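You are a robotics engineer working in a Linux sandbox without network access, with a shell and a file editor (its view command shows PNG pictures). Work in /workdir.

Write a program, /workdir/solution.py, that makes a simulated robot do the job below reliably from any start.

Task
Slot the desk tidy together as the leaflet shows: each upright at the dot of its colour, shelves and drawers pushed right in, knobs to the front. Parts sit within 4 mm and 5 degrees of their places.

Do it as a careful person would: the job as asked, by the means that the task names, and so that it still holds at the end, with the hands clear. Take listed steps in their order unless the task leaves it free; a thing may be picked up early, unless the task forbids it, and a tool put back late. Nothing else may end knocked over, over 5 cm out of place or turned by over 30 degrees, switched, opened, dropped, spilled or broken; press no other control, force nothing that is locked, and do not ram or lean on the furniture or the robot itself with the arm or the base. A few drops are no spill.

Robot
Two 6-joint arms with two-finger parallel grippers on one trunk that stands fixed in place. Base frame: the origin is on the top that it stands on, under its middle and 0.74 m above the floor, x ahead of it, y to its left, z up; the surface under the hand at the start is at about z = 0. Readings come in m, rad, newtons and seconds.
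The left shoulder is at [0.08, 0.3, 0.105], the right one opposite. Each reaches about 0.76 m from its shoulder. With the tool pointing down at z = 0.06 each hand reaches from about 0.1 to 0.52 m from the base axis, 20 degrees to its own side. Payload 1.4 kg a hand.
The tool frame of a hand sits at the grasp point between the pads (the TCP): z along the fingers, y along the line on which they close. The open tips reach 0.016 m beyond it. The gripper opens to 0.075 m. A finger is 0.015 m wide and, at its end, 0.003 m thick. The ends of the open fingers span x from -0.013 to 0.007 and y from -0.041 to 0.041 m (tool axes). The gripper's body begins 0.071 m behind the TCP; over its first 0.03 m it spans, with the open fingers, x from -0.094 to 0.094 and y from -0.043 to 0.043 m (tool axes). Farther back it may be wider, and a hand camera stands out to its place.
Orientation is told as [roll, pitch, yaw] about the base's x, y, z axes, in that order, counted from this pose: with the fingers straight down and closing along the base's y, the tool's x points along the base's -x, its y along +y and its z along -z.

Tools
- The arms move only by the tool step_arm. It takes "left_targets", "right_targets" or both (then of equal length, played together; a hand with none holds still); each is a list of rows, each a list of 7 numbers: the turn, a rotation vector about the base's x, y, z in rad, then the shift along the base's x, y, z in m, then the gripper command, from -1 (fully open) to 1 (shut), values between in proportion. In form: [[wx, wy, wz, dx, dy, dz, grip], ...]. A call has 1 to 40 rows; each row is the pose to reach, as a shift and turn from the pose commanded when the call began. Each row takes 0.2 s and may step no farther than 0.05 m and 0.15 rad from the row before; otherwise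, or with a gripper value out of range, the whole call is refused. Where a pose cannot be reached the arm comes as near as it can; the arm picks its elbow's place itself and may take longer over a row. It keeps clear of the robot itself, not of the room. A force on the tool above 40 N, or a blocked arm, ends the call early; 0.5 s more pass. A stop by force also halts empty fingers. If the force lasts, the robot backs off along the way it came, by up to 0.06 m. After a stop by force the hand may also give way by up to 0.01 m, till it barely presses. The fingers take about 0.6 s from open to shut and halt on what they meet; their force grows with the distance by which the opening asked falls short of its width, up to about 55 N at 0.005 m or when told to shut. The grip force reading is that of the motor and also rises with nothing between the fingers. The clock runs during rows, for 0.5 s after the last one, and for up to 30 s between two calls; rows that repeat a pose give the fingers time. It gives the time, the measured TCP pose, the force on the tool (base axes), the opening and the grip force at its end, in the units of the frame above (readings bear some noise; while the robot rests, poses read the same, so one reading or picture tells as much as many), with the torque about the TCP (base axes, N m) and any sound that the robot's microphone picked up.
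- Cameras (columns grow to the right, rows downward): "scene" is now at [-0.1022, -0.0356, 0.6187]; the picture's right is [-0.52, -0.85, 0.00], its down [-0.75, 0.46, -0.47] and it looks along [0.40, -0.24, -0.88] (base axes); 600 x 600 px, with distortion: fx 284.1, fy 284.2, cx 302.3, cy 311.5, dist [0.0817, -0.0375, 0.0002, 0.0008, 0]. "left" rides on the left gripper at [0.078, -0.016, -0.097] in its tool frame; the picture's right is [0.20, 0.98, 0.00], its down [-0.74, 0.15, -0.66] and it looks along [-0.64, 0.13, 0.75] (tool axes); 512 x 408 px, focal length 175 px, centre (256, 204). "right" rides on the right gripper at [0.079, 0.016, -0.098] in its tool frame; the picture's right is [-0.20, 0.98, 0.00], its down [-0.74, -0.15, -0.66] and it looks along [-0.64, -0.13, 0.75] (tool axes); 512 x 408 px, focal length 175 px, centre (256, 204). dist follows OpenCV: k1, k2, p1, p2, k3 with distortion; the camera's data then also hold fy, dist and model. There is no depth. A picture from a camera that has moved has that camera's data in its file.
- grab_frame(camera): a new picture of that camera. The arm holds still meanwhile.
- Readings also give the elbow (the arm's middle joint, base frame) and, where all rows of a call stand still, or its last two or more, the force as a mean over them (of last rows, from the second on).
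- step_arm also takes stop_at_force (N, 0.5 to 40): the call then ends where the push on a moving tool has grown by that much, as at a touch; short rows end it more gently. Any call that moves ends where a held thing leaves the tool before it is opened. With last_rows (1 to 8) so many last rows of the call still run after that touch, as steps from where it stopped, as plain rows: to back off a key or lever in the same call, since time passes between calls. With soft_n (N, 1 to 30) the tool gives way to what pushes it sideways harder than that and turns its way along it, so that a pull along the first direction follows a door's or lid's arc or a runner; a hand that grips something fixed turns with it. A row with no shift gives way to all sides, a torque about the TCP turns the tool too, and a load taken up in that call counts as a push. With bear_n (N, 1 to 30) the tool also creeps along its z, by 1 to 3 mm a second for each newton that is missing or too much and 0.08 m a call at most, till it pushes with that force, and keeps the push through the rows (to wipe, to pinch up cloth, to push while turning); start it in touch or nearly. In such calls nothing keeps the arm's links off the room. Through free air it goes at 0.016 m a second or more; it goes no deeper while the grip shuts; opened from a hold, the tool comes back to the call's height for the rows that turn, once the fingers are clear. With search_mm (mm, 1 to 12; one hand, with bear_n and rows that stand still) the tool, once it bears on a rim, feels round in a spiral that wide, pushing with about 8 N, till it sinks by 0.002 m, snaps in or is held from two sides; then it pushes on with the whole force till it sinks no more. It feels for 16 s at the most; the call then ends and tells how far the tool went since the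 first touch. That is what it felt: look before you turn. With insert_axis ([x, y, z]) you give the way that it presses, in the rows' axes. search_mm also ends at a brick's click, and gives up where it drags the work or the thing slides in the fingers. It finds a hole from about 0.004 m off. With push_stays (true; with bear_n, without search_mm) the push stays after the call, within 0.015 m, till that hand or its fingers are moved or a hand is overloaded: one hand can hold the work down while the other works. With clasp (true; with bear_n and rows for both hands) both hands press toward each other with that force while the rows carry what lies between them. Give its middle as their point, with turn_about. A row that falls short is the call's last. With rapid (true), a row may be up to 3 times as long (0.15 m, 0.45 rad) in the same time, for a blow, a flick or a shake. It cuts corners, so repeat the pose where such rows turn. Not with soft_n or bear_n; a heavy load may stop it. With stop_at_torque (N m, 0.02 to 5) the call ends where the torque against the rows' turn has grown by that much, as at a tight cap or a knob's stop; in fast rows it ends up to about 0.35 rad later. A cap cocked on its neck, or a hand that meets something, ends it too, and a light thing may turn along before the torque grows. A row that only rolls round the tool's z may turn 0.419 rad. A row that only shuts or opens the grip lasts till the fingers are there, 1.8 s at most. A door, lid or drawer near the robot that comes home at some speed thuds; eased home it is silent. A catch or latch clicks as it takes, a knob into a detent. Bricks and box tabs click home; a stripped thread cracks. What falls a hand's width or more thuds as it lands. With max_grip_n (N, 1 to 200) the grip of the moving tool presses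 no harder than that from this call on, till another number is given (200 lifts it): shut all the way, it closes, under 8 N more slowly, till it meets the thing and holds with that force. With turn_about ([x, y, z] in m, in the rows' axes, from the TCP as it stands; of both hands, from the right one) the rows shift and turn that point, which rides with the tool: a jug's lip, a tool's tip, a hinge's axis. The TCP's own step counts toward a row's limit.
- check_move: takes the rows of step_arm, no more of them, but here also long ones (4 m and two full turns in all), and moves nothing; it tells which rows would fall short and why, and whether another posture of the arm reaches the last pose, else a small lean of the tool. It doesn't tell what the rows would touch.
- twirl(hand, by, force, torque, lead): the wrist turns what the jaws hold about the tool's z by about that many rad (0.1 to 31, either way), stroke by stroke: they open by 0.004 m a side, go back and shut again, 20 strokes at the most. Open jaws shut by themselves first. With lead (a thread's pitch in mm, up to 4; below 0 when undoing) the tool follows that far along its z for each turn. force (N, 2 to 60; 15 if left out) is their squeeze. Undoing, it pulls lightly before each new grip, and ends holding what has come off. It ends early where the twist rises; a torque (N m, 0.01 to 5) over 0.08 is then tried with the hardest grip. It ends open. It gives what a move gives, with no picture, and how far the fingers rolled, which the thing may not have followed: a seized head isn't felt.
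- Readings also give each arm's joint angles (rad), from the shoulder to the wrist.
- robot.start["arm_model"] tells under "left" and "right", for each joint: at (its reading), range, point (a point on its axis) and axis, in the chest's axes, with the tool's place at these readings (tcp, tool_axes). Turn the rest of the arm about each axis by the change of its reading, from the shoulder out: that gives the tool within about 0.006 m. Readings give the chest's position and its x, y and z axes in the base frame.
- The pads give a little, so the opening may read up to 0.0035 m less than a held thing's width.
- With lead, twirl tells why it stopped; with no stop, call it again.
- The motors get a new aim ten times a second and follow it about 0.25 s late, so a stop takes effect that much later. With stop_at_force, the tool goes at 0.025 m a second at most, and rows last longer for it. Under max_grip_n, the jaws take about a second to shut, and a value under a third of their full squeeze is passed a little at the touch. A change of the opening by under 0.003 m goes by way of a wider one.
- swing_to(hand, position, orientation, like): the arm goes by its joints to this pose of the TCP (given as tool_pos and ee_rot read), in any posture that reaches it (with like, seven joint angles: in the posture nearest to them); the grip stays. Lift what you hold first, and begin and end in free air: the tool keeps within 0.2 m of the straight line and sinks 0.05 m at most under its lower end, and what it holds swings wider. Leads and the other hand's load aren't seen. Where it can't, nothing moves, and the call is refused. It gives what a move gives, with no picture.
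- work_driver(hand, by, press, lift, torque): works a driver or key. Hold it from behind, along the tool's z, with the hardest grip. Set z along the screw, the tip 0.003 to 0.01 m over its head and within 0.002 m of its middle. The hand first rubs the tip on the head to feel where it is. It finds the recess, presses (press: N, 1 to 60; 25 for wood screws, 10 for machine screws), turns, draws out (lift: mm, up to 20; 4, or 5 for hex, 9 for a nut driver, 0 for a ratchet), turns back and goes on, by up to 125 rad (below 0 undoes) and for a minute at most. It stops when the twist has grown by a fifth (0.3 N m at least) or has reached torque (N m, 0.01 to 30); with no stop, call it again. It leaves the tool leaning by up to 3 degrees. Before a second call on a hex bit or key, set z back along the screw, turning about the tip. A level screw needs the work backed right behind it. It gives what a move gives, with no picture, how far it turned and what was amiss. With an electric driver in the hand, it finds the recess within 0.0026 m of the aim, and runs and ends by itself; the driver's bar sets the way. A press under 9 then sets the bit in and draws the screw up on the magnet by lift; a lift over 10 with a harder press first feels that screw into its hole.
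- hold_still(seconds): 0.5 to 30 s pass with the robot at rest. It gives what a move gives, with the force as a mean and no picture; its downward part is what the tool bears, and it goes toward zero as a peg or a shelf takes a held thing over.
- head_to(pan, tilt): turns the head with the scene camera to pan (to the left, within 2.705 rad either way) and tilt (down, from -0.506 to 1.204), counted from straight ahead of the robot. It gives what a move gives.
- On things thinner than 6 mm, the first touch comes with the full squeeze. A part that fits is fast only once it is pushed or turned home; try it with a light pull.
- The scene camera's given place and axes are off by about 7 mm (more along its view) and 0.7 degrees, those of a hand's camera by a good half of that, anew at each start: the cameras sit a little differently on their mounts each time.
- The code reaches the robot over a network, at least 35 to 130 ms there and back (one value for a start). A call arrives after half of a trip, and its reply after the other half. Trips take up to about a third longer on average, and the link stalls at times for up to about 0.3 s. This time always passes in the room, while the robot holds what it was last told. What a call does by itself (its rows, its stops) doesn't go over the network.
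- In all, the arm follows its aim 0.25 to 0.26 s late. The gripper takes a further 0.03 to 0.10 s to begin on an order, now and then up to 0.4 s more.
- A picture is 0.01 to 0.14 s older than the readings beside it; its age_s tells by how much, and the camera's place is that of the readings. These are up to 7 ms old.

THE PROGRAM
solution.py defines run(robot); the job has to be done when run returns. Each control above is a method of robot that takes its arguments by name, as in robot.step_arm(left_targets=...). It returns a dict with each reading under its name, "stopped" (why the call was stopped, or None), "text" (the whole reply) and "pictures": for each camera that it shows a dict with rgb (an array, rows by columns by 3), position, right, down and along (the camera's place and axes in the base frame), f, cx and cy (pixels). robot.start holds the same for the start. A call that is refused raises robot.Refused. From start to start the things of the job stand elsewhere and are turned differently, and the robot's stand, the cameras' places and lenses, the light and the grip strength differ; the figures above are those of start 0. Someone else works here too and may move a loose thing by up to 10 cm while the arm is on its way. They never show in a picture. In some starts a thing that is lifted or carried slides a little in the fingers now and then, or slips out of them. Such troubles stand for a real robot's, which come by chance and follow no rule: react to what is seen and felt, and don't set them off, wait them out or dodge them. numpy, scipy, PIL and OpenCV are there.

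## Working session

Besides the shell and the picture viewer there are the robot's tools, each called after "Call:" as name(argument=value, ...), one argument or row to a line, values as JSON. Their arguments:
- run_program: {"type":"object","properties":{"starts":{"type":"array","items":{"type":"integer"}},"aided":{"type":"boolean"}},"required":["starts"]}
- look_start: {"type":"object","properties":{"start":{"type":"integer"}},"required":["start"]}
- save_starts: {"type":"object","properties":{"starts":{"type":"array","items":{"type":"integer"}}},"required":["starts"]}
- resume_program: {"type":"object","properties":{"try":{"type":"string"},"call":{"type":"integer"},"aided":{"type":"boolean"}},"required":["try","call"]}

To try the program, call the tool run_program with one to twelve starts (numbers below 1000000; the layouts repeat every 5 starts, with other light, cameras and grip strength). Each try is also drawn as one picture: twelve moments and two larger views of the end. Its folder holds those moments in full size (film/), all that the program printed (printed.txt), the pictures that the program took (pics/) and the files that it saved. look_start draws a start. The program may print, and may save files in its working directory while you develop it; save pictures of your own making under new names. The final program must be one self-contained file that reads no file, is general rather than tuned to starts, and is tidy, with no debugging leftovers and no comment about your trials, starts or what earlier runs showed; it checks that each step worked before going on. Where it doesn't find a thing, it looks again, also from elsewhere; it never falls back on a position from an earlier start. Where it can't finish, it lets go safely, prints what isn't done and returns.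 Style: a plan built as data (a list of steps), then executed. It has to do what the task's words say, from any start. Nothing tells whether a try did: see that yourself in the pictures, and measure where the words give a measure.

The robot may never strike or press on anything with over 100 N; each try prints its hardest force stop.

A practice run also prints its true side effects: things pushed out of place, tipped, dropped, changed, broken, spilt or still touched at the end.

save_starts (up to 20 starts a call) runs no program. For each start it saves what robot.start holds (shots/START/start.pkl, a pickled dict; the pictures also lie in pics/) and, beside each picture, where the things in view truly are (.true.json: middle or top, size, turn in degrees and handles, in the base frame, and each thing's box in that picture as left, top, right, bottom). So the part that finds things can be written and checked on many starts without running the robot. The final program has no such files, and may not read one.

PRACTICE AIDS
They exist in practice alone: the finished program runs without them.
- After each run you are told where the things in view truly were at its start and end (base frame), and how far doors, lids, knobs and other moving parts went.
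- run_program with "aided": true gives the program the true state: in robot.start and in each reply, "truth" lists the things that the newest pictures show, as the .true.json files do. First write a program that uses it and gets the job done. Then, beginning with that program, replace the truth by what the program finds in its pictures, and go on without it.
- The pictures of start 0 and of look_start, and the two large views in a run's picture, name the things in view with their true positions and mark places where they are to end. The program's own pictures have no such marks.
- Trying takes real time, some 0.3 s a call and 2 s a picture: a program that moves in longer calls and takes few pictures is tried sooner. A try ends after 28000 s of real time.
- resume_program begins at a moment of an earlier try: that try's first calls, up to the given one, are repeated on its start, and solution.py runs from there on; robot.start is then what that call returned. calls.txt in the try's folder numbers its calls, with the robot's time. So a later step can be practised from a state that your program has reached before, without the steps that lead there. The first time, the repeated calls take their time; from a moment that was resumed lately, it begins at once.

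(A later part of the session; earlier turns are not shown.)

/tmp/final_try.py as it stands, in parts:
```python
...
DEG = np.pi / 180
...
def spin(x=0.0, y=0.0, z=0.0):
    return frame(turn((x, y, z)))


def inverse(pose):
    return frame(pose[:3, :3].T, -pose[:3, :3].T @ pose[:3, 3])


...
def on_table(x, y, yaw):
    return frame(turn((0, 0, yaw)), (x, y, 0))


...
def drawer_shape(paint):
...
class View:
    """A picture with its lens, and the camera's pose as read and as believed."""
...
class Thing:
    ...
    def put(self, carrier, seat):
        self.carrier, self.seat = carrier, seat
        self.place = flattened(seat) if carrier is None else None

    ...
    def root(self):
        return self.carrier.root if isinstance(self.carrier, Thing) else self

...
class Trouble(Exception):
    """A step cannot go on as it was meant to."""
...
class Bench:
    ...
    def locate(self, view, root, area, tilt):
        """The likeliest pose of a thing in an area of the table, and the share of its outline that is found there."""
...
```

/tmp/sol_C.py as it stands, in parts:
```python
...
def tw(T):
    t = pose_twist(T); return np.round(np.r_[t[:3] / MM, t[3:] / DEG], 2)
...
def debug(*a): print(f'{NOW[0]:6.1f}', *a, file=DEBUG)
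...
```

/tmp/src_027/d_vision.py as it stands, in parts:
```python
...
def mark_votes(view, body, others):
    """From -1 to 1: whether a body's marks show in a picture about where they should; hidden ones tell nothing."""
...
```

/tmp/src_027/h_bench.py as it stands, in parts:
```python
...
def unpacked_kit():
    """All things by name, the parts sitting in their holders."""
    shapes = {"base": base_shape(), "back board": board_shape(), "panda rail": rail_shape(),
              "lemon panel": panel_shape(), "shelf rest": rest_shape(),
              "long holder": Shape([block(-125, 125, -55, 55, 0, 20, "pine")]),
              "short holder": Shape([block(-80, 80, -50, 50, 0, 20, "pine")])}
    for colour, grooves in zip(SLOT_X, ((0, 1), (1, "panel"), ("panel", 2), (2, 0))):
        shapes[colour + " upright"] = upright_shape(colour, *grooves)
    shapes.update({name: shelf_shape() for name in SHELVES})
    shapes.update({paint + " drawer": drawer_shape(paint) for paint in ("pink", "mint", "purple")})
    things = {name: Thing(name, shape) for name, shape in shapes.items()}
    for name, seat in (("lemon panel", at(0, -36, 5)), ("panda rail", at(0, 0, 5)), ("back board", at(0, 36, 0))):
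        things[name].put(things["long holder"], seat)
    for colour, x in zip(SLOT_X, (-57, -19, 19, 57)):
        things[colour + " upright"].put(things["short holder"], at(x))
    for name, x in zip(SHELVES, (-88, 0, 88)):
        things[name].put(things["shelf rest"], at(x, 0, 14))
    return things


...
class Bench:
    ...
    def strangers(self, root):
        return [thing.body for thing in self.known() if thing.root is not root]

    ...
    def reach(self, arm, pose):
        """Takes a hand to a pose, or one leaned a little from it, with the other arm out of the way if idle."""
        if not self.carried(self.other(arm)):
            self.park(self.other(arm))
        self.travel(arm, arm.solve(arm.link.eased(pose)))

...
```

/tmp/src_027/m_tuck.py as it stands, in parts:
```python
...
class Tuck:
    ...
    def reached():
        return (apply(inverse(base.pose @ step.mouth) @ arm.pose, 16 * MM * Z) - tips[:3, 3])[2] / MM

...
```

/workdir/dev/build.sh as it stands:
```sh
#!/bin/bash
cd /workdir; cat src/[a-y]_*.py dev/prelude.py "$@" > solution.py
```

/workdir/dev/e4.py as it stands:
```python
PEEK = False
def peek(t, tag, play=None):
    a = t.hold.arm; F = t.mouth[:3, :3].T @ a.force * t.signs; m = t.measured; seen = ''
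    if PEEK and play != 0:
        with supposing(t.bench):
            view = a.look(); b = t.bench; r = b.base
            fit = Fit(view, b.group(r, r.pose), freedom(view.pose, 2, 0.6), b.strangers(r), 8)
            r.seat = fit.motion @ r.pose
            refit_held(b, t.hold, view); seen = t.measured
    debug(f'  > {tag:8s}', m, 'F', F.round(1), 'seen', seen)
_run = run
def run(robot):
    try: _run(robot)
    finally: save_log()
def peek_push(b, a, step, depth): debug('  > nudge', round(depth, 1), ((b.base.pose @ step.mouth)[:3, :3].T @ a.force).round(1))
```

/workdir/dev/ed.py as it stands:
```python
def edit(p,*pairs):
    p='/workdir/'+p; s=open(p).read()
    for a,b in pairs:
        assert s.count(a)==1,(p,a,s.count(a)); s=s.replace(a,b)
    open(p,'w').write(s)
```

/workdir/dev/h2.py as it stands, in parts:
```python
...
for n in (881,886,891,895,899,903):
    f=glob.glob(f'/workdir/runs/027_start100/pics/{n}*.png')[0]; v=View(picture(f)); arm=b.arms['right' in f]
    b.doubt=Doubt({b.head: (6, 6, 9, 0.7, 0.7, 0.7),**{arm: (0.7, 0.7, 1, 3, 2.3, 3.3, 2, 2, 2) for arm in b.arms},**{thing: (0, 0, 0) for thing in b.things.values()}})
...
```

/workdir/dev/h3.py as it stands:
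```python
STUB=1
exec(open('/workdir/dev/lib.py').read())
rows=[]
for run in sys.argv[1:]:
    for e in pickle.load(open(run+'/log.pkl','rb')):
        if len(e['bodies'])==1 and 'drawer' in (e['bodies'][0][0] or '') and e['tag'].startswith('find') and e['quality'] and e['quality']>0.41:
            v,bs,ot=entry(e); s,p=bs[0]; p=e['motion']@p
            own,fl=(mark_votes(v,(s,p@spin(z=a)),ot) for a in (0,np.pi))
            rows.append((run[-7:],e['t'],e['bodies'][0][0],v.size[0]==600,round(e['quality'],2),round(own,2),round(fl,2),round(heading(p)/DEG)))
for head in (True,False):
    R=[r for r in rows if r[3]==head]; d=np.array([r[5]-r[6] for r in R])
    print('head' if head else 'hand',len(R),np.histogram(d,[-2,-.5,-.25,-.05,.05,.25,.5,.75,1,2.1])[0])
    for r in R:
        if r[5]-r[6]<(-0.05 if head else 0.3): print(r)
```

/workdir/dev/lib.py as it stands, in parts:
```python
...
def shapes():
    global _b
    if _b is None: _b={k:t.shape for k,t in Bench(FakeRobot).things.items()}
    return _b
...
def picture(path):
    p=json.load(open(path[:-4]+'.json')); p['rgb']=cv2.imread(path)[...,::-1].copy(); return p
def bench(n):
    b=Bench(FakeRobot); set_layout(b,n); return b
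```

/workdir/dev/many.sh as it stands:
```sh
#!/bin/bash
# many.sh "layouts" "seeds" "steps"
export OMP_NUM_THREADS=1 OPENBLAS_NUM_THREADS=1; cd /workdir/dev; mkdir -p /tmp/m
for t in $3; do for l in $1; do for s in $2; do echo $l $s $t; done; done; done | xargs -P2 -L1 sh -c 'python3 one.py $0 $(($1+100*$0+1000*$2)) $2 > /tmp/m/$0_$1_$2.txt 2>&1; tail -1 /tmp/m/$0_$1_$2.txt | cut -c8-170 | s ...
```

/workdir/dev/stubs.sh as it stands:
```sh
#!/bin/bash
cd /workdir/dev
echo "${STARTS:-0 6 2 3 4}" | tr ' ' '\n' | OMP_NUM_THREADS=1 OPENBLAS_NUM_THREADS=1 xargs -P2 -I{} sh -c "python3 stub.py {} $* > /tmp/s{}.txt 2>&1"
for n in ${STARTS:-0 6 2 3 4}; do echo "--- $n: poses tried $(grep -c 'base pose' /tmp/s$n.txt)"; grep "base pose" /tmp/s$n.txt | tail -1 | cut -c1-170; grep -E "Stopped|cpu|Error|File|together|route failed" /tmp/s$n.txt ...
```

```bash
cd /workdir; sed -n 198,236p src/h_bench.py; grep -n "def push_on" -A36 src/m_tuck.py; grep -n "STANDING\|SHELVES =" src/*.py; grep -n "len(points) > 20" src/*.py
```

```text
    def find(self, eye, view, root, area=None, play=1):
        """Finds a standing thing in a camera's picture and learns from that; gives the share of its outline seen.

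        It is sought where it stood, then in an area of the table (two corners) or else round its old place.
        play is how much the camera may be bent away from its pose, counted from that of a hand in free air.
        """
        noise = eye.give @ eye.give.T * play ** 2

        def aligned():
            view.pose = eye.camera
            rows, loose = self.doubt.rows(eye, root), freedom(root.place, (3, 3, 0), (0, 0, 1.2))
            spread = rows @ self.doubt.matrix @ rows.T + noise + loose @ loose.T
            fit = Fit(view, self.group(root, root.place), np.linalg.cholesky(spread), self.strangers(root),
                      6 if eye is self.head else 16)
            debug("find", getattr(eye, "hand", "head"), root.name, round(fit.quality, 2), fit.count, tw(inverse(root.place) @ fit.motion @ root.place))
            keep("find", view, self.group(root, root.place), self.strangers(root), fit)
            return fit

        fit = None if root.place is None else aligned()
        if fit is None or fit.quality < 0.6:
            area = root.place[:2, 3] + [[-0.13], [0.13]] if area is None else area
            pose, quality = self.locate(view, root, area, max(self.doubt.tilt(eye), 0.7))
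            if quality > max(LIKELY, fit.quality + 0.08 if fit else 0):
                debug("PLACED", root.name, tw(pose), tw(root.place) if fit else "")
                if fit is None or not self.doubt.explains(eye, root, unscrew(pose @ inverse(root.place)), 25 * noise):
                    self.stand(root, pose, 60)
                self.doubt.learn(eye, root, unscrew(pose @ inverse(root.place)), 25 * noise)
                fit = aligned()
        if fit is None or not fit.is_likely:
            return 0.0
        seen = inverse(view.pose) @ fit.motion @ root.place
        self.doubt.widen(root, (0.3, 0.3, 0.1))
        self.doubt.widen(eye, 0.01 if eye is self.head else 0.08)
        self.doubt.learn(eye, root, unscrew(fit.motion), (fit.doubt + noise) * (SURE / fit.quality) ** 4)
        view.pose = eye.camera
        root.seat = root.place if eye is self.head else view.pose @ seen
        debug("  offsets", eye.link.offsets / DEG if eye is not self.head else tw(eye.fix), "place", tw(root.place)[[0, 1, 5]], "seen", tw(inverse(root.place) @ root.seat))
        return fit.quality
243:def push_on(bench, step, goal, force):
244-    """Pushes a fitted part toward a depth in short stretches, with shaking fingertips; gives the depth they reach."""
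245-    kind, part, base = step.kind, bench.fitted[step], bench.base
246-    start = step.depth_of(part.seat)
247-    arm, tool = next(fingertip_pushes(bench, step, part, start, SCANT), (None, None))
248-    if arm is None:
249-        raise Trouble(f"the fingers cannot get at the {part.name}")
250-    tips = inverse(kind.end) @ tool @ at(z=16)
251-
252-    def reached():
253-        return (apply(inverse(base.pose @ step.mouth) @ arm.pose, 16 * MM * Z) - tips[:3, 3])[2] / MM
254-
255-    arm.set_fingers(0)
256-    bench.reach(arm, base.pose @ step.seat(start - 12) @ tool)
257-    bench.sight(arm, base)
258-    arm.settle(base.pose @ step.seat(start - 5) @ tool, tolerance=1.3 * MM)
259-    mouth, phase, stalls = base.pose @ step.mouth, np.linspace(0, 2 * np.pi, 9), 0
260-    while stalls < 2 and (depth := reached()) < goal + 0.5:
261-        shake = (0.6 + stalls) * np.c_[np.sin(2 * phase), np.sin(phase)]
262-        places = np.c_[shake, np.linspace(depth, min(depth + 9, goal), 9)]
263-        arm.press([mouth @ at(*place) @ tips @ at(z=-16) for place in places], 16 * MM * Z, [mouth[:3, 2] * force] * 9)
264-        stalls = stalls + 1 if reached() < depth + 2 else 0
265-        peek_push(bench, arm, step, reached())
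266-    part.seat = step.seat(np.clip(reached(), start, kind.depth))
267-    bench.doubt.widen(base, (2, 2, 0.7))
268-    bench.sight(arm, base, 3)
269-    depth = reached()
270-    debug("pushed", part.name, round(start - kind.depth, 1), round(depth - kind.depth, 1), arm.force)
271-    arm.relax()
272-    arm.glide(arm.link.eased(base.pose @ step.seat(depth - 20) @ tool), 0.005)
273-    return depth
274-
275-
276-def push_home(bench, step):
277-    """Makes sure that a fitted part is right in, pushing harder as needed.
278-
279-    Each time that the fingertips get all the way, a picture that shows the part a little short counts for less.
src/h_bench.py:5:SHELVES = ("shelf 1", "shelf 2", "shelf 3")
src/h_bench.py:6:STANDING = ("base", "long holder", "short holder", "shelf rest", "pink drawer", "mint drawer", "purple drawer")
src/i_survey.py:46:    missing, doubtful = [bench.things[name] for name in STANDING], []
src/i_survey.py:98:    if part.name in STANDING and apart(part.pose, flattened(part.pose)) < 0.011:
src/d_vision.py:143:        if len(points) > 20:
```

```bash
cd /workdir/dev; cat > p_tmp.py <<'E'
from ed import edit
edit('src/h_bench.py',
('''STANDING = ("base", "long holder", "short holder", "shelf rest", "pink drawer", "mint drawer", "purple drawer")
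''','''DRAWERS = ("pink drawer", "mint drawer", "purple drawer")
STANDING = ("base", "long holder", "short holder", "shelf rest", *DRAWERS)
'''),
('''    shapes.update({paint + " drawer": drawer_shape(paint) for paint in ("pink", "mint", "purple")})
''','''    shapes.update({name: drawer_shape(name.split()[0]) for name in DRAWERS})
'''),
('''"seen", tw(inverse(root.place) @ root.seat))
        return fit.quality
''','''"seen", tw(inverse(root.place) @ root.seat))
        if root.name in DRAWERS:
            self.mind_knob(view, root, view.pose @ seen)
        return fit.quality

    def mind_knob(self, view, drawer, pose):
        """Takes a drawer that was seen at a pose to stand the other way round if its knob shows at the other end."""
        half_turn, others = spin(z=np.pi), self.strangers(drawer)
        here, there = (mark_votes(view, (drawer.shape, way), others) for way in (pose, pose @ half_turn))
        if there > here + 0.25:
            debug("KNOB", drawer.name, here, there)
            drawer.seat, drawer.place = drawer.seat @ half_turn, drawer.place @ half_turn
'''))
edit('src/d_vision.py',('if len(points) > 20:','if len(points) > 20 and len(ring):'))
edit('src/m_tuck.py',('''        raise Trouble(f"the fingers cannot get at the {part.name}")
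''','''        return start
'''),
('''    """Pushes a fitted part toward a depth in short stretches, with shaking fingertips; gives the depth they reach."""
''','''    """Pushes a fitted part toward a depth with shaking fingertips, if they can get at it; gives the depth reached."""
'''))
E
python3 p_tmp.py; cd ..; grep -n "def likely_spots" -A12 src/d_vision.py | head -30; sed -n 1,60p dev/stub.py
```

```text
112:def likely_spots(view, bodies, hidden, area, count):
113-    """The spots in an area of the table (two corners) at which the colours of rigidly joined bodies show best."""
114-    cell, pad = 8 * MM, 42
115-    xs, ys = (np.arange(round(low / cell) - pad, round(high / cell) + pad) * cell for low, high in zip(*area))
116-    points, paints, _ = sketch(bodies, np.array([0, -0.25, 0.7]))
117-    ring = sketch(bodies, 5 * Z)[2]
118-    levels = np.round(points[:, 2] / 0.012).astype(int)
119-    planes = {level: view.likeness_at(grid(xs, ys, [0.012 * level]).reshape(len(xs), len(ys), 3), hidden)
120-              for level in {0, *levels}}
121-    layers = {key: colour_votes(planes[key[0]], key[1], False) / len(points) for key in set(zip(levels, paints))}
122-    bare = np.maximum(*(colour_votes(planes[level], paints, True) for level in (0, levels.max())))
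123-    maps = [layers[key] for key in zip(levels, paints)] + [bare / len(ring)] * len(ring)
124-    score = np.zeros((len(HEADINGS), len(xs) - 2 * pad, len(ys) - 2 * pad), np.float32)
"""kinematic stand-in: python3 stub.py START"""
import sys,pickle,time,os
import types
mod=types.ModuleType('sol'); sys.modules['sol']=mod; g=mod.__dict__; g['STUB']=1
exec(compile(open(os.environ.get('SOL','/workdir/solution.py')).read(),'/workdir/solution.py','exec'),g); globals().update({k:v for k,v in g.items() if not k.startswith('__')})
BAND=np.array([6,15,15,14,12,12])*1e-3
class Robot:
    class Refused(Exception): pass
    def __init__(s,n):
        s.start=pickle.load(open(f'/workdir/shots/{n}/start.pkl','rb')); s.r=dict(s.start); s.t=0
        s.pose={h:frame(Rotation.from_euler('xyz',s.r[h+'_ee_rot']).as_matrix()@TOOL_DOWN,s.r[h+'_tool_pos']) for h in HANDS}
        s.q={h:Linkage(h).joints(s.pose[h]) for h in HANDS}
        s.mount={h:inverse(s.pose[h])@View(s.start['pictures'][h]).read for h in HANDS}
        s.thick={h:0 for h in HANDS}; s.looks=0; s.w={}; s.calls=0
    def step_arm(s,**k):
        s.calls+=1
        for h in HANDS:
            if h+'_targets' not in k: continue
            rows=np.array(k[h+'_targets']); assert len(rows)<=40 and np.isfinite(rows).all()
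            P=s.pose[h]; prev=P
            for r in rows:
                Q=frame(turn(r[:3])@P[:3,:3],P[:3,3]+r[3:6]); d=pose_twist(inverse(prev)@Q); prev=Q
                assert norm(d[:3])<=.05 and norm(d[3:])<=.15,d
                c=Linkage(h).joints(Q); assert np.isfinite(c).all(); BAND=Linkage(h).friction(c)*1.05; s.q[h]=np.clip(s.q[h],c-BAND,c+BAND)
            s.pose[h]=Q; Q=Linkage(h).pose(s.q[h]); s.t+=.2*len(rows)+.6
            w=(1-r[6])/2*.075
            if w==0 and s.w.setdefault(h,.075)>0:
                s.thick[h]=0; Q0=Q; Q=B[0].arms[HANDS.index(h)].link.pose(s.q[h])
                for t in B[0].known():
                    y=np.arange(-s.w[h]/2,s.w[h]/2,.0002); ins=t.shape.contains(apply(inverse(t.pose)@Q,np.c_[0*y,y,0*y+(.0125 if t.name=='base' else .009)]))
                    if 'upright' in t.name and s.w[h]<.06: ins=t.shape.hull.distance(apply(inverse(t.pose)@Q,np.c_[0*y,y,0*y+.009]))<0
                    if 'shelf' in t.name and t.name!='shelf rest': ins=np.any([t.shape.contains(apply(inverse(t.pose)@Q,np.c_[0*y,y,0*y+z])) for z in (.006,.009,.013)],0)
                    if not ins.any() and t.name!='base': ins=np.any([t.shape.contains(apply(inverse(t.pose)@Q,np.c_[0*y+x,y,0*y+z])) for z in (.011,.013,.0155) for x in (-.004,0,.004)],0)
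                    if ins.any() and t.name not in ('long holder','short holder','shelf rest'): s.thick[h]=max(s.thick[h],np.ptp(y[ins])-.0005)
            if g.get('LOST',[0])[0]: s.thick[h]=0
            Q=Linkage(h).pose(s.q[h]); s.w[h]=w; s.r.update({h+'_tool_pos':Q[:3,3].tolist(),h+'_ee_rot':Rotation.from_matrix(Q[:3,:3]@TOOL_DOWN).as_euler('xyz').tolist(),h+'_opening':w if w else s.thick[h],'t':s.t})
        return dict(s.r)
    def grab_frame(s,camera):
        s.looks+=1
        p=dict(s.start['pictures'][camera])
        if camera!='scene':
            C=Linkage(camera).pose(s.q[camera])@s.mount[camera]; p.update(position=C[:3,3],right=C[:3,0],down=C[:3,1],along=C[:3,2])
        return {'pictures':{camera:p}}
    def __getattr__(s,k): return lambda **kw: dict(s.r)
class FakeFit(Fit):
    def __init__(s,view,bodies,twists,others=(),reach=10,traced=None):
        s.amounts=np.zeros(twists.shape[1]); s.motion=np.eye(4); s.quality=.9; s.count=300; s.doubt=twists@twists.T*1e-2
g['Fit']=FakeFit
N=int(sys.argv[1]); B=[]
rng=np.random.default_rng(int(sys.argv[2]) if len(sys.argv)>2 else 0); DY=float(sys.argv[3]) if len(sys.argv)>3 else 0
def random_layout(dy):
    L={k:np.array(v,float) for k,v in LAYOUTS.items()}; kit=g['_kit'](); out={}
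    for v in L.values(): v[0,1]+=.4
    cols=[Linkage(h).column for h in HANDS]+[(h,np.eye(4)) for h in TRUNK]
    def free(k,P,m):
        pts=apply(P,kit[k].shape.hull.dots(.01))[None]
        return gaps_to(cols+[(kit[j].shape.hull,p) for j,p in out.items() if j!=k],pts).min()>m and pts[0,:,0].max()<.53
    for k,v in L.items():
        lo,hi=v[:,:2].min(0)-.012,v[:,:2].max(0)+.012
        for _ in range(999):
```

```bash
cd /workdir; export OMP_NUM_THREADS=1; cat >> dev/h3.py <<'E'
for head in (True,False):
    R=[r for r in rows if r[3]==head]; print('own',np.histogram([r[5] for r in R],[-1.1,-.5,-.25,-.05,.05,.25,.5,.75,1.1])[0],'flipped',np.histogram([r[6] for r in R],[-1.1,-.5,-.25,-.05,.05,.25,.5,.75,1.1])[0])
E
ls runs/*/log.pkl | wc -l; A=$(for d in runs/01[6-9]_* runs/020_*; do [ -f $d/log.pkl ] && echo $d; done); B=$(for d in runs/02[3-6]_*; do [ -f $d/log.pkl ] && echo $d; done); (timeout 550 python3 dev/h3.py $A > /tmp/h3a.txt 2>&1 &) ; timeout 550 python3 dev/h3.py $B > /tmp/h3b.txt 2>&1; sleep 25; cat /tmp/h3a.txt /tmp/h3b.txt | head -80
```

```text
91
head 803 [  0   0   2  93 112  39 103 266 188]
('start25', 27.4, 'pink drawer', True, 0.78, -0.12, 0.0, -117)
('start55', 28.8, 'pink drawer', True, 0.76, -0.15, 0.0, -117)
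hand 237 [  1   0   0   1   2  15  70 112  36]
('_start3', 1200.0, 'pink drawer', False, 0.46, 0.29, 0.0, -87)
('start13', 1406.7, 'pink drawer', False, 0.69, 0.24, 0.0, -135)
('start20', 61.7, 'purple drawer', False, 0.51, -0.72, 0.0, -174)
('start18', 1233.2, 'pink drawer', False, 0.75, 0.26, 0.0, -136)
('start25', 65.1, 'purple drawer', False, 0.49, 0.0, 0.0, -151)
('start50', 62.0, 'mint drawer', False, 0.58, 0.29, 0.0, -126)
('start28', 1347.5, 'pink drawer', False, 0.69, 0.25, 0.0, -136)
('start33', 1168.3, 'pink drawer', False, 0.7, 0.19, 0.0, -135)
own [  0   0   2 168  40  64 193 336] flipped [ 45 147 228 383   0   0   0   0]
own [ 1  0  0  4  7 43 89 93] flipped [ 27  45  16 149   0   0   0   0]
head 1020 [  0   0   0 130 137  82 161 302 208]
hand 211 [  8   0   0   4   5   4  21 146  23]
('_start0', 90.9, 'purple drawer', False, 0.52, 0.0, 0.0, -78)
('_start0', 94.6, 'purple drawer', False, 0.79, 0.0, 0.0, -81)
('_start0', 92.0, 'purple drawer', False, 0.51, 0.0, -0.02, -76)
('_start0', 207.7, 'pink drawer', False, 0.88, 0.08, 0.0, -117)
('_start0', 274.6, 'pink drawer', False, 0.87, 0.11, -0.06, -117)
('_start0', 342.6, 'pink drawer', False, 0.88, 0.06, -0.06, -117)
('_start0', 95.1, 'purple drawer', False, 0.5, 0.0, -0.07, -75)
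('_start2', 1748.8, 'mint drawer', False, 0.63, 0.21, 0.0, -135)
('start20', 95.3, 'purple drawer', False, 0.53, 0.0, 0.0, -85)
('start20', 1920.2, 'mint drawer', False, 0.87, 0.0, 0.97, 45)
('start20', 1922.1, 'mint drawer', False, 0.84, 0.0, 0.94, 45)
('start20', 1948.2, 'mint drawer', False, 0.8, 0.0, 0.88, -91)
('start20', 1955.2, 'mint drawer', False, 0.74, -0.73, 0.0, -91)
('start20', 1956.9, 'mint drawer', False, 0.74, -0.82, 0.0, -91)
('_start7', 1586.0, 'pink drawer', False, 0.83, -0.66, 0.5, -135)
('_start7', 1595.2, 'pink drawer', False, 0.61, -1.0, 0.0, -135)
('_start7', 1596.9, 'pink drawer', False, 0.58, -1.0, 0.0, -136)
('_start8', 1516.5, 'pink drawer', False, 0.74, 0.26, 0.0, -135)
own [  0   0   0 263  19 115 268 355] flipped [105 144 247 524   0   0   0   0]
own [  5   0   0   8  10  53  22 113] flipped [ 38  22  11 136   0   0   1   3]
```

```bash
cd /workdir; sed -i "s/^g\['Fit'\]=FakeFit$/g['Fit']=FakeFit; g['mark_votes']=lambda *a: 0/" dev/stub.py; dev/build.sh dev/e4.py; dev/stubs.sh | grep -v "base pose"; cp -r src /tmp/src_028
```

```text
--- 0: poses tried 2
The desk tidy is together.
cpu 38.61527967453003 sim 1121.6000000000013 looks 149 calls 413
--- 6: poses tried 1
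The desk tidy is together.
cpu 35.617534160614014 sim 1245.4000000000015 looks 154 calls 441
--- 2: poses tried 1
The desk tidy is together.
cpu 32.59066319465637 sim 1118.6000000000026 looks 159 calls 425
--- 3: poses tried 1
The desk tidy is together.
cpu 34.598928928375244 sim 1160.800000000002 looks 159 calls 434
--- 4: poses tried 1
The desk tidy is together.
cpu 40.75569820404053 sim 1278.0000000000027 looks 154 calls 433
```

Call:
run_program(
  starts=[100,105,110,115,120,91,96,101,62,63,64,125],
)

```text
start 100: the program ran to its end; ended at 1849 s after 821 calls; force stops 0; side effects: none; picture: runs/028_start100/film.png
truly, at the start (base frame, m): desk tidy base middle [0.257, -0.309, 0.01], turned -95.0 degrees; red-dot upright middle [0.324, -0.508, 0.077], turned -90.0 degrees; yellow-dot upright middle [0.324, -0.584, 0.077], turned -90.0 degrees; green-dot upright middle [0.324, -0.469, 0.077], turned -90.0 degrees; blue-dot upright middle [0.324, -0.546, 0.077], turned -90.0 degrees; back board middle [0.456, -0.064, 0.065], turned -93.0 degrees; panda rail middle [0.42, -0.063, 0.039], turned -93.0 degrees; lemon panel middle [0.384, -0.061, 0.042], turned -93.0 degrees; small shelf board middle [0.134, 0.071, 0.017], turned -65.0 degrees; small shelf board middle [0.171, -0.009, 0.017], turned -65.0 degrees; small shelf board middle [0.209, -0.088, 0.017], turned -65.0 degrees; pink mini drawer middle [0.18, -0.607, 0.018], turned -117.0 degrees; green mini drawer middle [0.194, -0.76, 0.018], turned -120.0 degrees; purple mini drawer middle [0.452, -0.693, 0.018], turned -85.0 degrees; short board holder middle [0.327, -0.527, 0.01], turned -90.0 degrees; long board holder middle [0.42, -0.063, 0.01], turned -93.0 degrees
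truly, at the end (base frame, m): desk tidy base middle [0.328, 0.243, 0.01], turned -1.0 degrees; red-dot upright middle [0.232, 0.242, 0.077], turned -1.0 degrees; yellow-dot upright middle [0.292, 0.241, 0.077], turned -1.0 degrees; green-dot upright middle [0.365, 0.239, 0.077], turned -1.0 degrees; blue-dot upright middle [0.425, 0.238, 0.077], turned -1.0 degrees; back board middle [0.329, 0.289, 0.065], turned -1.0 degrees; panda rail middle [0.329, 0.268, 0.154], turned -1.0 degrees; lemon panel middle [0.327, 0.203, 0.057], turned -1.0 degrees; small shelf board middle [0.394, 0.239, 0.106], turned -1.0 degrees; small shelf board middle [0.395, 0.239, 0.061], turned -1.0 degrees; small shelf board middle [0.262, 0.241, 0.061], turned -1.0 degrees; pink mini drawer middle [0.261, 0.236, 0.038], turned -1.0 degrees; green mini drawer middle [0.394, 0.232, 0.038], turned -2.0 degrees; purple mini drawer middle [0.396, 0.233, 0.082], turned -1.0 degrees
The desk tidy is together.

start 105: the simulator could not run this start; take another

start 110: the simulator could not run this start; take another

start 115: the simulator could not run this start; take another

start 120: the simulator could not run this start; take another

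start 91: the program ran to its end; ended at 1715 s after 805 calls; force stops 0; side effects: none; picture: runs/028_start91/film.png
truly, at the start (base frame, m): desk tidy base middle [0.297, 0.102, 0.01], turned -74.0 degrees; red-dot upright middle [0.307, -0.114, 0.077], turned -65.0 degrees; yellow-dot upright middle [0.34, -0.183, 0.077], turned -65.0 degrees; green-dot upright middle [0.292, -0.08, 0.077], turned -65.0 degrees; blue-dot upright middle [0.323, -0.149, 0.077], turned -65.0 degrees; back board middle [0.423, 0.403, 0.065], turned -89.0 degrees; panda rail middle [0.387, 0.402, 0.039], turned -89.0 degrees; lemon panel middle [0.351, 0.402, 0.042], turned -89.0 degrees; small shelf board middle [0.163, 0.462, 0.017], turned -69.0 degrees; small shelf board middle [0.194, 0.38, 0.017], turned -69.0 degrees; small shelf board middle [0.225, 0.297, 0.017], turned -69.0 degrees; pink mini drawer middle [0.205, -0.274, 0.018], turned -92.0 degrees; green mini drawer middle [0.276, -0.393, 0.018], turned -54.0 degrees; purple mini drawer middle [0.416, -0.303, 0.018], turned -103.0 degrees; long board holder middle [0.387, 0.402, 0.01], turned -89.0 degrees; short board holder middle [0.318, -0.13, 0.01], turned -65.0 degrees
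truly, at the end (base frame, m): desk tidy base middle [0.295, 0.151, 0.01], turned 1.0 degrees; red-dot upright middle [0.199, 0.146, 0.077], turned 1.0 degrees; yellow-dot upright middle [0.259, 0.147, 0.077], turned 1.0 degrees; green-dot upright middle [0.332, 0.148, 0.077], turned 1.0 degrees; blue-dot upright middle [0.392, 0.149, 0.077], turned 1.0 degrees; back board middle [0.295, 0.196, 0.065], turned 1.0 degrees; panda rail middle [0.295, 0.176, 0.154], turned 1.0 degrees; lemon panel middle [0.295, 0.111, 0.057], turned 1.0 degrees; small shelf board middle [0.362, 0.149, 0.106], turned 1.0 degrees; small shelf board middle [0.229, 0.147, 0.061], turned 1.0 degrees; pink mini drawer middle [0.229, 0.142, 0.038], turned 1.0 degrees; green mini drawer middle [0.362, 0.143, 0.038], turned 2.0 degrees; purple mini drawer middle [0.362, 0.142, 0.082], turned 1.0 degrees
The desk tidy is together.

start 96: the program ran to its end; ended at 1900 s after 892 calls; force stops 0; side effects: none; picture: runs/028_start96/film.png
truly, at the start (base frame, m): desk tidy base middle [0.297, 0.102, 0.01], turned -74.0 degrees; red-dot upright middle [0.307, -0.114, 0.077], turned -65.0 degrees; yellow-dot upright middle [0.34, -0.183, 0.077], turned -65.0 degrees; green-dot upright middle [0.292, -0.08, 0.077], turned -65.0 degrees; blue-dot upright middle [0.323, -0.149, 0.077], turned -65.0 degrees; back board middle [0.423, 0.403, 0.065], turned -89.0 degrees; panda rail middle [0.387, 0.402, 0.039], turned -89.0 degrees; lemon panel middle [0.351, 0.402, 0.042], turned -89.0 degrees; small shelf board middle [0.163, 0.462, 0.017], turned -69.0 degrees; small shelf board middle [0.194, 0.38, 0.017], turned -69.0 degrees; small shelf board middle [0.225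, 0.297, 0.017], turned -69.0 degrees; pink mini drawer middle [0.205, -0.274, 0.018], turned -92.0 degrees; green mini drawer middle [0.276, -0.393, 0.018], turned -54.0 degrees; purple mini drawer middle [0.416, -0.303, 0.018], turned -103.0 degrees; long board holder middle [0.387, 0.402, 0.01], turned -89.0 degrees; short board holder middle [0.318, -0.13, 0.01], turned -65.0 degrees
truly, at the end (base frame, m): desk tidy base middle [0.297, 0.147, 0.01], turned 1.0 degrees; red-dot upright middle [0.2, 0.142, 0.077], turned 1.0 degrees; yellow-dot upright middle [0.26, 0.144, 0.077], turned 1.0 degrees; green-dot upright middle [0.333, 0.145, 0.077], turned 1.0 degrees; blue-dot upright middle [0.393, 0.147, 0.077], turned 1.0 degrees; back board middle [0.296, 0.193, 0.065], turned 1.0 degrees; panda rail middle [0.296, 0.173, 0.154], turned 1.0 degrees; lemon panel middle [0.298, 0.108, 0.057], turned 1.0 degrees; small shelf board middle [0.363, 0.146, 0.106], turned 1.0 degrees; small shelf board middle [0.23, 0.143, 0.061], turned 1.0 degrees; pink mini drawer middle [0.231, 0.138, 0.038], turned 1.0 degrees; purple mini drawer middle [0.364, 0.138, 0.082], turned 2.0 degrees
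Trying again to set the base down within reach: the left arm was stopped on its way.
The desk tidy is together.

start 101: the simulator could not run this start; take another

start 62: the program ran to its end; ended at 1870 s after 822 calls; force stops 0; side effects: none; picture: runs/028_start62/film.png
truly, at the start (base frame, m): desk tidy base middle [0.248, 0.089, 0.01], turned -84.0 degrees; red-dot upright middle [0.199, -0.124, 0.077], turned -88.0 degrees; yellow-dot upright middle [0.202, -0.2, 0.077], turned -88.0 degrees; green-dot upright middle [0.197, -0.086, 0.077], turned -88.0 degrees; blue-dot upright middle [0.2, -0.162, 0.077], turned -88.0 degrees; back board middle [0.452, 0.361, 0.065], turned -94.0 degrees; panda rail middle [0.416, 0.364, 0.039], turned -94.0 degrees; lemon panel middle [0.38, 0.366, 0.042], turned -94.0 degrees; small shelf board middle [0.232, 0.453, 0.017], turned -85.0 degrees; small shelf board middle [0.24, 0.366, 0.017], turned -85.0 degrees; small shelf board middle [0.248, 0.278, 0.017], turned -85.0 degrees; pink mini drawer middle [0.224, -0.276, 0.018], turned -92.0 degrees; green mini drawer middle [0.199, -0.367, 0.018], turned -89.0 degrees; purple mini drawer middle [0.362, -0.252, 0.018], turned -83.0 degrees; long board holder middle [0.416, 0.364, 0.01], turned -94.0 degrees; shelf rest middle [0.24, 0.366, 0.007], turned -85.0 degrees
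truly, at the end (base frame, m): desk tidy base middle [0.357, 0.094, 0.01], turned -74.0 degrees; red-dot upright middle [0.328, 0.186, 0.077], turned -74.0 degrees; yellow-dot upright middle [0.344, 0.128, 0.077], turned -74.0 degrees; green-dot upright middle [0.365, 0.058, 0.077], turned -74.0 degrees; blue-dot upright middle [0.381, 0.0, 0.077], turned -74.0 degrees; back board middle [0.401, 0.107, 0.065], turned -74.0 degrees; panda rail middle [0.381, 0.101, 0.154], turned -74.0 degrees; lemon panel middle [0.319, 0.083, 0.057], turned -74.0 degrees; small shelf board middle [0.336, 0.157, 0.061], turned -74.0 degrees; small shelf board middle [0.373, 0.03, 0.106], turned -74.0 degrees; small shelf board middle [0.373, 0.03, 0.061], turned -74.0 degrees; pink mini drawer middle [0.331, 0.156, 0.038], turned -74.0 degrees; green mini drawer middle [0.368, 0.028, 0.038], turned -74.0 degrees; purple mini drawer middle [0.368, 0.027, 0.082], turned -74.0 degrees
The desk tidy is together.

start 63: the program ran to its end; ended at 1682 s after 812 calls; force stops 0; side effects: none; picture: runs/028_start63/film.png
truly, at the start (base frame, m): desk tidy base middle [0.247, 0.114, 0.01], turned -91.0 degrees; red-dot upright middle [0.227, -0.102, 0.077], turned -73.0 degrees; yellow-dot upright middle [0.249, -0.175, 0.077], turned -73.0 degrees; green-dot upright middle [0.216, -0.065, 0.077], turned -73.0 degrees; blue-dot upright middle [0.238, -0.138, 0.077], turned -73.0 degrees; back board middle [0.457, 0.387, 0.065], turned -90.0 degrees; panda rail middle [0.421, 0.387, 0.039], turned -90.0 degrees; lemon panel middle [0.385, 0.387, 0.042], turned -90.0 degrees; small shelf board middle [0.203, 0.491, 0.017], turned -77.0 degrees; small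 shelf board middle [0.223, 0.405, 0.017], turned -77.0 degrees; small shelf board middle [0.244, 0.32, 0.017], turned -77.0 degrees; pink mini drawer middle [0.22, -0.269, 0.018], turned -87.0 degrees; green mini drawer middle [0.197, -0.368, 0.018], turned -118.0 degrees; purple mini drawer middle [0.405, -0.18, 0.018], turned -102.0 degrees; long board holder middle [0.421, 0.387, 0.01], turned -90.0 degrees; shelf rest middle [0.223, 0.405, 0.007], turned -77.0 degrees
truly, at the end (base frame, m): desk tidy base middle [0.386, 0.095, 0.01], turned -90.0 degrees; red-dot upright middle [0.383, 0.191, 0.077], turned -90.0 degrees; yellow-dot upright middle [0.383, 0.131, 0.077], turned -90.0 degrees; green-dot upright middle [0.383, 0.058, 0.077], turned -90.0 degrees; blue-dot upright middle [0.383, -0.002, 0.077], turned -90.0 degrees; back board middle [0.432, 0.095, 0.065], turned -90.0 degrees; panda rail middle [0.411, 0.095, 0.154], turned -90.0 degrees; lemon panel middle [0.346, 0.094, 0.057], turned -90.0 degrees; small shelf board middle [0.383, 0.161, 0.061], turned -90.0 degrees; small shelf board middle [0.384, 0.028, 0.061], turned -90.0 degrees; small shelf board middle [0.383, 0.028, 0.106], turned -90.0 degrees; pink mini drawer middle [0.378, 0.161, 0.038], turned -90.0 degrees; green mini drawer middle [0.379, 0.027, 0.038], turned -90.0 degrees; purple mini drawer middle [0.378, 0.028, 0.082], turned -90.0 degrees
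The desk tidy is together.

start 64: the program ran to its end; ended at 1996 s after 857 calls; force stops 0; side effects: none; picture: runs/028_start64/film.png
truly, at the start (base frame, m): desk tidy base middle [0.259, 0.105, 0.01], turned -112.0 degrees; red-dot upright middle [0.136, -0.113, 0.077], turned -68.0 degrees; yellow-dot upright middle [0.164, -0.184, 0.077], turned -68.0 degrees; green-dot upright middle [0.122, -0.078, 0.077], turned -68.0 degrees; blue-dot upright middle [0.15, -0.148, 0.077], turned -68.0 degrees; back board middle [0.421, 0.414, 0.065], turned -75.0 degrees; panda rail middle [0.386, 0.404, 0.039], turned -75.0 degrees; lemon panel middle [0.351, 0.395, 0.042], turned -75.0 degrees; small shelf board middle [0.209, 0.471, 0.017], turned -101.0 degrees; small shelf board middle [0.192, 0.385, 0.017], turned -101.0 degrees; small shelf board middle [0.175, 0.298, 0.017], turned -101.0 degrees; pink mini drawer middle [0.237, -0.275, 0.018], turned -94.0 degrees; green mini drawer middle [0.254, -0.379, 0.018], turned -55.0 degrees; purple mini drawer middle [0.48, -0.176, 0.018], turned -73.0 degrees; long board holder middle [0.386, 0.404, 0.01], turned -75.0 degrees; desk tidy leaflet middle [0.61, 0.181, 0.133], turned -86.0 degrees
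truly, at the end (base frame, m): desk tidy base middle [0.372, -0.03, 0.01], turned -90.0 degrees; red-dot upright middle [0.368, 0.066, 0.077], turned -89.0 degrees; yellow-dot upright middle [0.368, 0.006, 0.077], turned -89.0 degrees; green-dot upright middle [0.369, -0.067, 0.077], turned -90.0 degrees; blue-dot upright middle [0.37, -0.127, 0.077], turned -89.0 degrees; back board middle [0.417, -0.03, 0.065], turned -89.0 degrees; panda rail middle [0.397, -0.03, 0.154], turned -89.0 degrees; lemon panel middle [0.332, -0.03, 0.057], turned -90.0 degrees; small shelf board middle [0.368, 0.036, 0.061], turned -89.0 degrees; small shelf board middle [0.37, -0.097, 0.061], turned -89.0 degrees; small shelf board middle [0.369, -0.097, 0.106], turned -89.0 degrees; pink mini drawer middle [0.361, 0.037, 0.038], turned -90.0 degrees; green mini drawer middle [0.365, -0.097, 0.038], turned -89.0 degrees; purple mini drawer middle [0.364, -0.097, 0.082], turned -90.0 degrees
Trying again to push in the pink drawer: the right arm was stopped on its way.
The desk tidy is together.

start 125: the simulator could not run this start; take another
```

```bash
cd /workdir; for s in 100 91 96 62 63 64; do echo "== $s"; grep -E "NOTE|KNOB|Trying|fallen|lies|PLACED.*\] \[" runs/028_start$s/debug.txt | cut -c1-230 | head -14; done
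```

```text
== 100
 584.3 PLACED purple drawer [ 469.53 -672.56    0.35    0.09    0.06 -128.17] [ 476.16 -670.02    0.     -0.     -0.   -168.73]
 683.0 PLACED purple drawer [ 460.02 -685.03    0.21   -0.01    0.37  -93.92] [ 469.42 -672.88    0.     -0.     -0.   -128.13]
== 91
1494.2 PLACED purple drawer [ 488.91 -341.34   -1.38   -0.24   -0.46 -102.32] [ 425.2  -302.5     0.     -0.     -0.   -102.63]
== 96
 128.1 NOTE stopped in row 4 (left hand): the held thing left the tool; the commanded pose is now the measured one ["left joints allow a turn about the tool's z of: [3.142, -1.047]", 'stopped in row 4 (left hand): the held thing l
== 62
== 63
== 64
1346.2 NOTE stopped in row 37 (right hand): the held thing left the tool; the commanded pose is now the measured one ["right joints allow a turn about the tool's z of: [1.047, -3.316]", 'heard: thud', 'stopped in row 37 (right han
```

```bash
cd /workdir; grep -E "seen (mint|purple)|pushed" runs/028_start96/debug.txt | tail -8 | cut -c1-200; cat dev/sum.sh; ls runs/028_start96/pics | grep png | tail -8
```

```text
1675.8 pushed mint drawer -2.2 1.5 [-2.2 -3.9 -0.3]
1685.6 seen mint drawer believed 0.0 [(0.75, 0.8), (0.74, -0.5), (0.43, -6.7), (0.38, -28.9)]
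1759.0 seen purple drawer believed -29.7 [(0.81, -29.0), (0.8, -29.4), (0.8, -29.6), (0.26, -53.3)]
1787.4 pushed purple drawer -29.0 -2.3 [-1.5 -2.1  0.2]
1796.3 seen purple drawer believed 0.0 [(0.8, -1.3), (0.79, -0.1), (0.51, -5.1), (0.23, -16.3)]
1832.8 seen mint drawer believed 0.0 [(0.65, 1.9), (0.49, -0.7), (0.28, -21.8), (0.27, -22.3)]
1837.1 seen purple drawer believed -1.3 [(0.84, -1.7), (0.83, -0.8), (0.52, -7.5), (0.37, -9.8)]
1867.5 pushed back board -4.0 -1.4 [-0.9  1.3 -1. ]
#!/bin/bash
# sum.sh "layouts" "seeds" "steps": tucks per trial
/workdir/dev/many.sh "$@" | tee /tmp/last.txt | awk '{for(i=1;i<=NF;i++) if($i=="tucks"){n=$(i+1)}; s=s" "n; t+=n; c++; if($1!="ok")f++; if(n==1)o++} END{print "tucks:"s" | mean",t/c,"first",o"/"c,"fail",f+0}'
919_right.png
921_right.png
923_right.png
925_right.png
927_right.png
931_left.png
937_left.png
944_right.png
```

```bash
cd /workdir; grep -E "purple" runs/028_start100/debug.txt | head -40 | cut -c1-170
```

```text
  22.3 locate purple drawer 0.0 [0. 0. 0. 0. 0. 0.]
  39.8 locate purple drawer 0.0 [0. 0. 0. 0. 0. 0.]
  66.5 locate purple drawer 0.0 [0. 0. 0. 0. 0. 0.]
  79.2 locate purple drawer 0.0 [0. 0. 0. 0. 0. 0.]
  79.2 locate purple drawer 0.0 [0. 0. 0. 0. 0. 0.]
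  79.2 locate purple drawer 0.53 [ 477.37 -665.37   -1.19    0.14    0.19 -169.18]
  79.2 PLACED purple drawer [ 477.37 -665.37   -1.19    0.14    0.19 -169.18] 
  79.2   learn purple drawer 0 0.1
  79.2 find head purple drawer 0.55 33 [-0.41 -2.36 -0.53 -0.03 -0.01 -0.33]
  79.2   learn purple drawer 0 0.2
  98.6 hold push in the purple drawer purple drawer right 0 56
 150.5 hold push in the purple drawer purple drawer right 3 68
 210.8 hold push in the purple drawer purple drawer right 3 68
 210.8 find head purple drawer 0.58 31 [ 0.44 -0.9  -0.31 -0.02 -0.01 -0.2 ]
 210.8 locate purple drawer 0.49 [ 472.6  -700.72   -1.14    0.01    0.05  158.46]
 210.8   learn purple drawer 0 0.1
 299.5 find head purple drawer 0.55 31 [ 0.16 -0.27 -0.17 -0.01 -0.   -0.23]
 299.5 locate purple drawer 0.55 [ 462.48 -698.97   -1.96   -0.07    0.06  117.42]
 299.5   learn purple drawer 0 0.0
 386.2 find head purple drawer 0.37 48 [-0.06 -0.69 -0.15 -0.01 -0.   -0.14]
 386.2 locate purple drawer 0.0 [0. 0. 0. 0. 0. 0.]
 485.0 find head purple drawer 0.33 47 [ 0.94 -0.07 -0.2  -0.01 -0.01 -0.05]
 485.0 locate purple drawer 0.0 [0. 0. 0. 0. 0. 0.]
 584.3 find head purple drawer 0.35 53 [-0.31  0.76  0.15  0.01  0.01 -0.18]
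 584.3 locate purple drawer 0.46 [ 469.53 -672.56    0.35    0.09    0.06 -128.17]
 584.3 PLACED purple drawer [ 469.53 -672.56    0.35    0.09    0.06 -128.17] [ 476.16 -670.02    0.     -0.     -0.   -168.73]
 584.3   learn purple drawer 0 0.1
 584.3 find head purple drawer 0.43 37 [-0.66  0.19  0.02  0.   -0.    0.63]
 584.3   learn purple drawer 0 0.0
 683.0 find head purple drawer 0.25 72 [-3.    3.4   0.7   0.04  0.    0.27]
 683.0 locate purple drawer 0.64 [ 460.02 -685.03    0.21   -0.01    0.37  -93.92]
 683.0 PLACED purple drawer [ 460.02 -685.03    0.21   -0.01    0.37  -93.92] [ 469.42 -672.88    0.     -0.     -0.   -128.13]
 683.0   learn purple drawer 0 2.5
 683.0 find head purple drawer 0.64 48 [-0.93 -1.52 -0.54 -0.03  0.02  0.62]
 683.0   learn purple drawer 0 0.4
 761.8 find head purple drawer 0.64 48 [-0.07 -0.55 -0.3  -0.02  0.01  0.62]
 761.8   learn purple drawer 0 0.3
 858.3 find head purple drawer 0.63 48 [-0.3  -0.65 -0.28 -0.01  0.01  0.6 ]
 858.3   learn purple drawer 0 0.3
1040.4 find head purple drawer 0.64 48 [-0.05 -0.51 -0.25 -0.01  0.01  0.47]
```

```bash
cd /workdir; cat > dev/h4.py <<'E'
STUB=1
exec(open('/workdir/dev/lib.py').read())
debug=lambda *a: None
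import glob
b=bench(0); d=b.things['purple drawer']
for n in (798,800,818,821,823):
    f=glob.glob(f'/workdir/runs/027_start100/pics/{n}*.png')[0]; v=View(picture(f)); v.blind=v.rgb.mean(2)<45
    c=v.pose[:3,3]; out=[]
    for h in (0,90,180,270):
        d.put(None,on_table(0.4,-0.6,h*DEG)); pose,q=b.locate(v,d,c[:2]+[[-.2],[.2]],3)
        out.append((q,pose))
    q,pose=max(out,key=itemgetter(0))
    print(n,round(q,2),tw(pose),[round(mark_votes(v,(d.shape,pose@spin(z=a)),[]),2) for a in (0,np.pi)])
E
python3 dev/h4.py
```

```text
798 0.91 [ 457.29 -705.75    3.09   -1.2    -1.46  -88.83] [0.22, -0.21]
800 0.87 [ 458.84 -704.67    2.6    -1.25   -1.44  -88.73] [0.32, 0.0]
818 0.83 [ 227.97 -657.02    3.82    0.51    1.74   44.3 ] [0.54, 0.0]
821 0.8 [ 230.12 -667.27    3.95    0.26   -0.05   43.61] [0.0, -0.79]
823 0.75 [ 246.43 -693.12   -2.32    1.55   -1.63 -130.68] [-0.78, 0.0]
```

```bash
cd /workdir; grep -n 'debug(' src/m_tuck.py src/n_run.py src/l_handle.py | cut -c1-150; for s in 100 91 96 62 63 64; do echo "== $s"; grep -E "^ *[0-9.]+ (tuck|STEP|==)" runs/028_start$s/debug.txt | head -3; done
```

```text
src/m_tuck.py:190:        debug("== tuck", hold.part.name, 7 - len(tucks), tuck.signs)
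src/m_tuck.py:196:            debug("tuck blocked", sys.exc_info()[1])
src/m_tuck.py:199:            debug("tuck trouble", sys.exc_info()[1])
src/m_tuck.py:224:    debug("seen", part.name, "believed", round(step.depth_of(part.seat) - kind.depth, 1), [(round(q, 2), round(d - kind.depth, 1)) f
src/m_tuck.py:270:    debug("pushed", part.name, round(start - kind.depth, 1), round(depth - kind.depth, 1), arm.force)
src/n_run.py:63:            debug("TROUBLE", trouble)
src/n_run.py:83:            debug("STEP", number, step.title, checkpoint(bench, number))
src/l_handle.py:16:        debug("grip", hold.arm.opening)
src/l_handle.py:34:        debug("  held", part.name, round(fit.quality, 2), fit.count, tw(inverse(pads) @ fits[-1][1] @ inverse(taken) @ pads))
src/l_handle.py:87:    debug("gripped", part.name, tw(twist_pose(astray)), arm.opening)
== 100
   0.0 STEP 0 find the parts 
  98.6 STEP 1 set the base down within reach 
 210.8 STEP 2 stand the back board in the base 
== 91
   0.0 STEP 0 find the parts 
 105.1 STEP 1 set the base down within reach 
 156.8 STEP 2 stand the back board in the base 
== 96
   0.0 STEP 0 find the parts 
 104.2 STEP 1 set the base down within reach 
 244.7 STEP 2 stand the back board in the base 
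== 62
   0.0 STEP 0 find the parts 
  50.6 STEP 1 set the base down within reach 
  83.3 STEP 2 stand the back board in the base 
== 63
   0.0 STEP 0 find the parts 
  48.8 STEP 1 set the base down within reach 
  83.8 STEP 2 stand the back board in the base 
== 64
   0.0 STEP 0 find the parts 
  50.0 STEP 1 set the base down within reach 
  87.4 STEP 2 stand the back board in the base 
```

```bash
cd /workdir; cat > dev/h5.py <<'E'
import sys,re,glob,collections
for d in sorted(sum((glob.glob(f'/workdir/runs/{a}*') for a in sys.argv[1:]),[])):
    try: L=open(d+'/debug.txt').read().split('\n')
    except Exception: continue
    step=-1; T=collections.Counter(); P=collections.Counter(); G=collections.Counter()
    for l in L:
        w=l.split()
        if len(w)<2: continue
        if w[1]=='STEP': step=int(w[2])
        T[step]+='== tuck' in l; P[step]+=w[1]=='pushed'; G[step]+=w[1]=='gripped'
    print(d[-12:].rjust(12),'tucks',''.join(str(T[k]) for k in range(2,15)),'grips',''.join(str(G[k]) for k in range(1,15)),'pushes',''.join(str(P[k]) for k in range(2,17)))
E
python3 dev/h5.py 021 022 028
```

```text
/021_start37 tucks 1111111111115 grips 11111111122221 pushes 000000021122101
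/021_start38 tucks 2111111111111 grips 11111111122221 pushes 000000012111101
/021_start39 tucks 1111111111111 grips 11111111122212 pushes 000000011111101
/021_start42 tucks 1111111111111 grips 11111111122221 pushes 000000011111101
/021_start43 tucks 2111111111111 grips 21111111322221 pushes 000000011221101
/021_start44 tucks 1111111113111 grips 11111111122211 pushes 000000011111101
/021_start70 tucks 1112121111111 grips 21111111112111 pushes 000000011111101
/022_start47 tucks 1111111211112 grips 11111111122221 pushes 000000011121201
/022_start48 tucks 1211111111111 grips 11111111122221 pushes 000000011111101
/022_start49 tucks 2111113111111 grips 11111111122211 pushes 100000011121101
/022_start51 tucks 1111111111111 grips 11111111122211 pushes 000000011111101
/022_start56 tucks 1111111111111 grips 11111111122211 pushes 000000011111101
/022_start71 tucks 1111111111111 grips 11111111122211 pushes 000000011112101
/022_start85 tucks 1121111111112 grips 11111111112112 pushes 000000013113101
028_start100 tucks 1111111111111 grips 21111111112111 pushes 000000021111121
/028_start62 tucks 1111111111111 grips 11111111122221 pushes 000000011122101
/028_start63 tucks 2111111111111 grips 11111111122221 pushes 000000011111111
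/028_start64 tucks 1111111111111 grips 11111111122411 pushes 000000012111101
/028_start91 tucks 1111111111111 grips 11111111222211 pushes 000000011111201
/028_start96 tucks 1111114111111 grips 21111111222211 pushes 000000012112101
```

```bash
cd /workdir; for s in 90 95; do ls runs/027_start$s/pics | grep png | sed 's/_right.png/r/;s/_left.png/l/;s/_scene.png/S\n/' | tr -d '\n' | sed 's/S/S\n/g' | awk '{print NR": "length($0)/4, substr($0,1,4), substr($0,length($0)-4)}' | tr '\n' ';'; echo; done; ls runs/027_start90/pics | grep png | sort -n | awk -F_ '$1>=560 && $1<=860' | sed 's/_right.png/r/;s/_left.png/l/;s/_scene.png/S/' | tr '\n' ' '
```

```text
1: 3 000l r000S;2: 1 010S 010S;3: 1 014S 014S;4: 13 017r l079S;5: 8.75 083l 1009S;6: 31.5 100l l120S;7: 12 123r r189S;8: 9 192r l237S;9: 11 240r l311S;10: 9 314r r355S;11: 13 359l l425S;12: 11 429l r479S;13: 15 482r l573S;14: 12 577l r635S;15: 27 639l r813S;16: 12 816r r871S;17: 13 874r r939S;18: 9 943r l993r;
1: 3 000l r000S;2: 1 010S 010S;3: 1 014S 014S;4: 1 021S 021S;5: 1 026S 026S;6: 1 028S 028S;7: 1 030S 030S;8: 11 033r r069S;9: 17.75 074r r116S;10: 9 119r r162S;11: 9 165r r210S;12: 9 213r r250S;13: 11 253r r309S;14: 9 313r r356S;15: 9 359r r398S;16: 15 401r r487S;17: 24 490r l602S;18: 14 604r r666S;19: 17 670r r747S;20: 15 750r r831S;21: 14 835r r902S;22: 21 906r r997r;
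567l 571l 573S 577l 579l 585l 587l 589l 594l 608l 614l 618r 628r 632r 635S 639l 641l 648l 650l 657l 662r 664r 670r 673r 675r 680r 705r 716r 720r 722r 735r 739r 742r 755r 761r 767r 772r 781r 786r 804r 811r 813S 816r 818r 826r 828r 830r 835r 848r 856l 860r 
```

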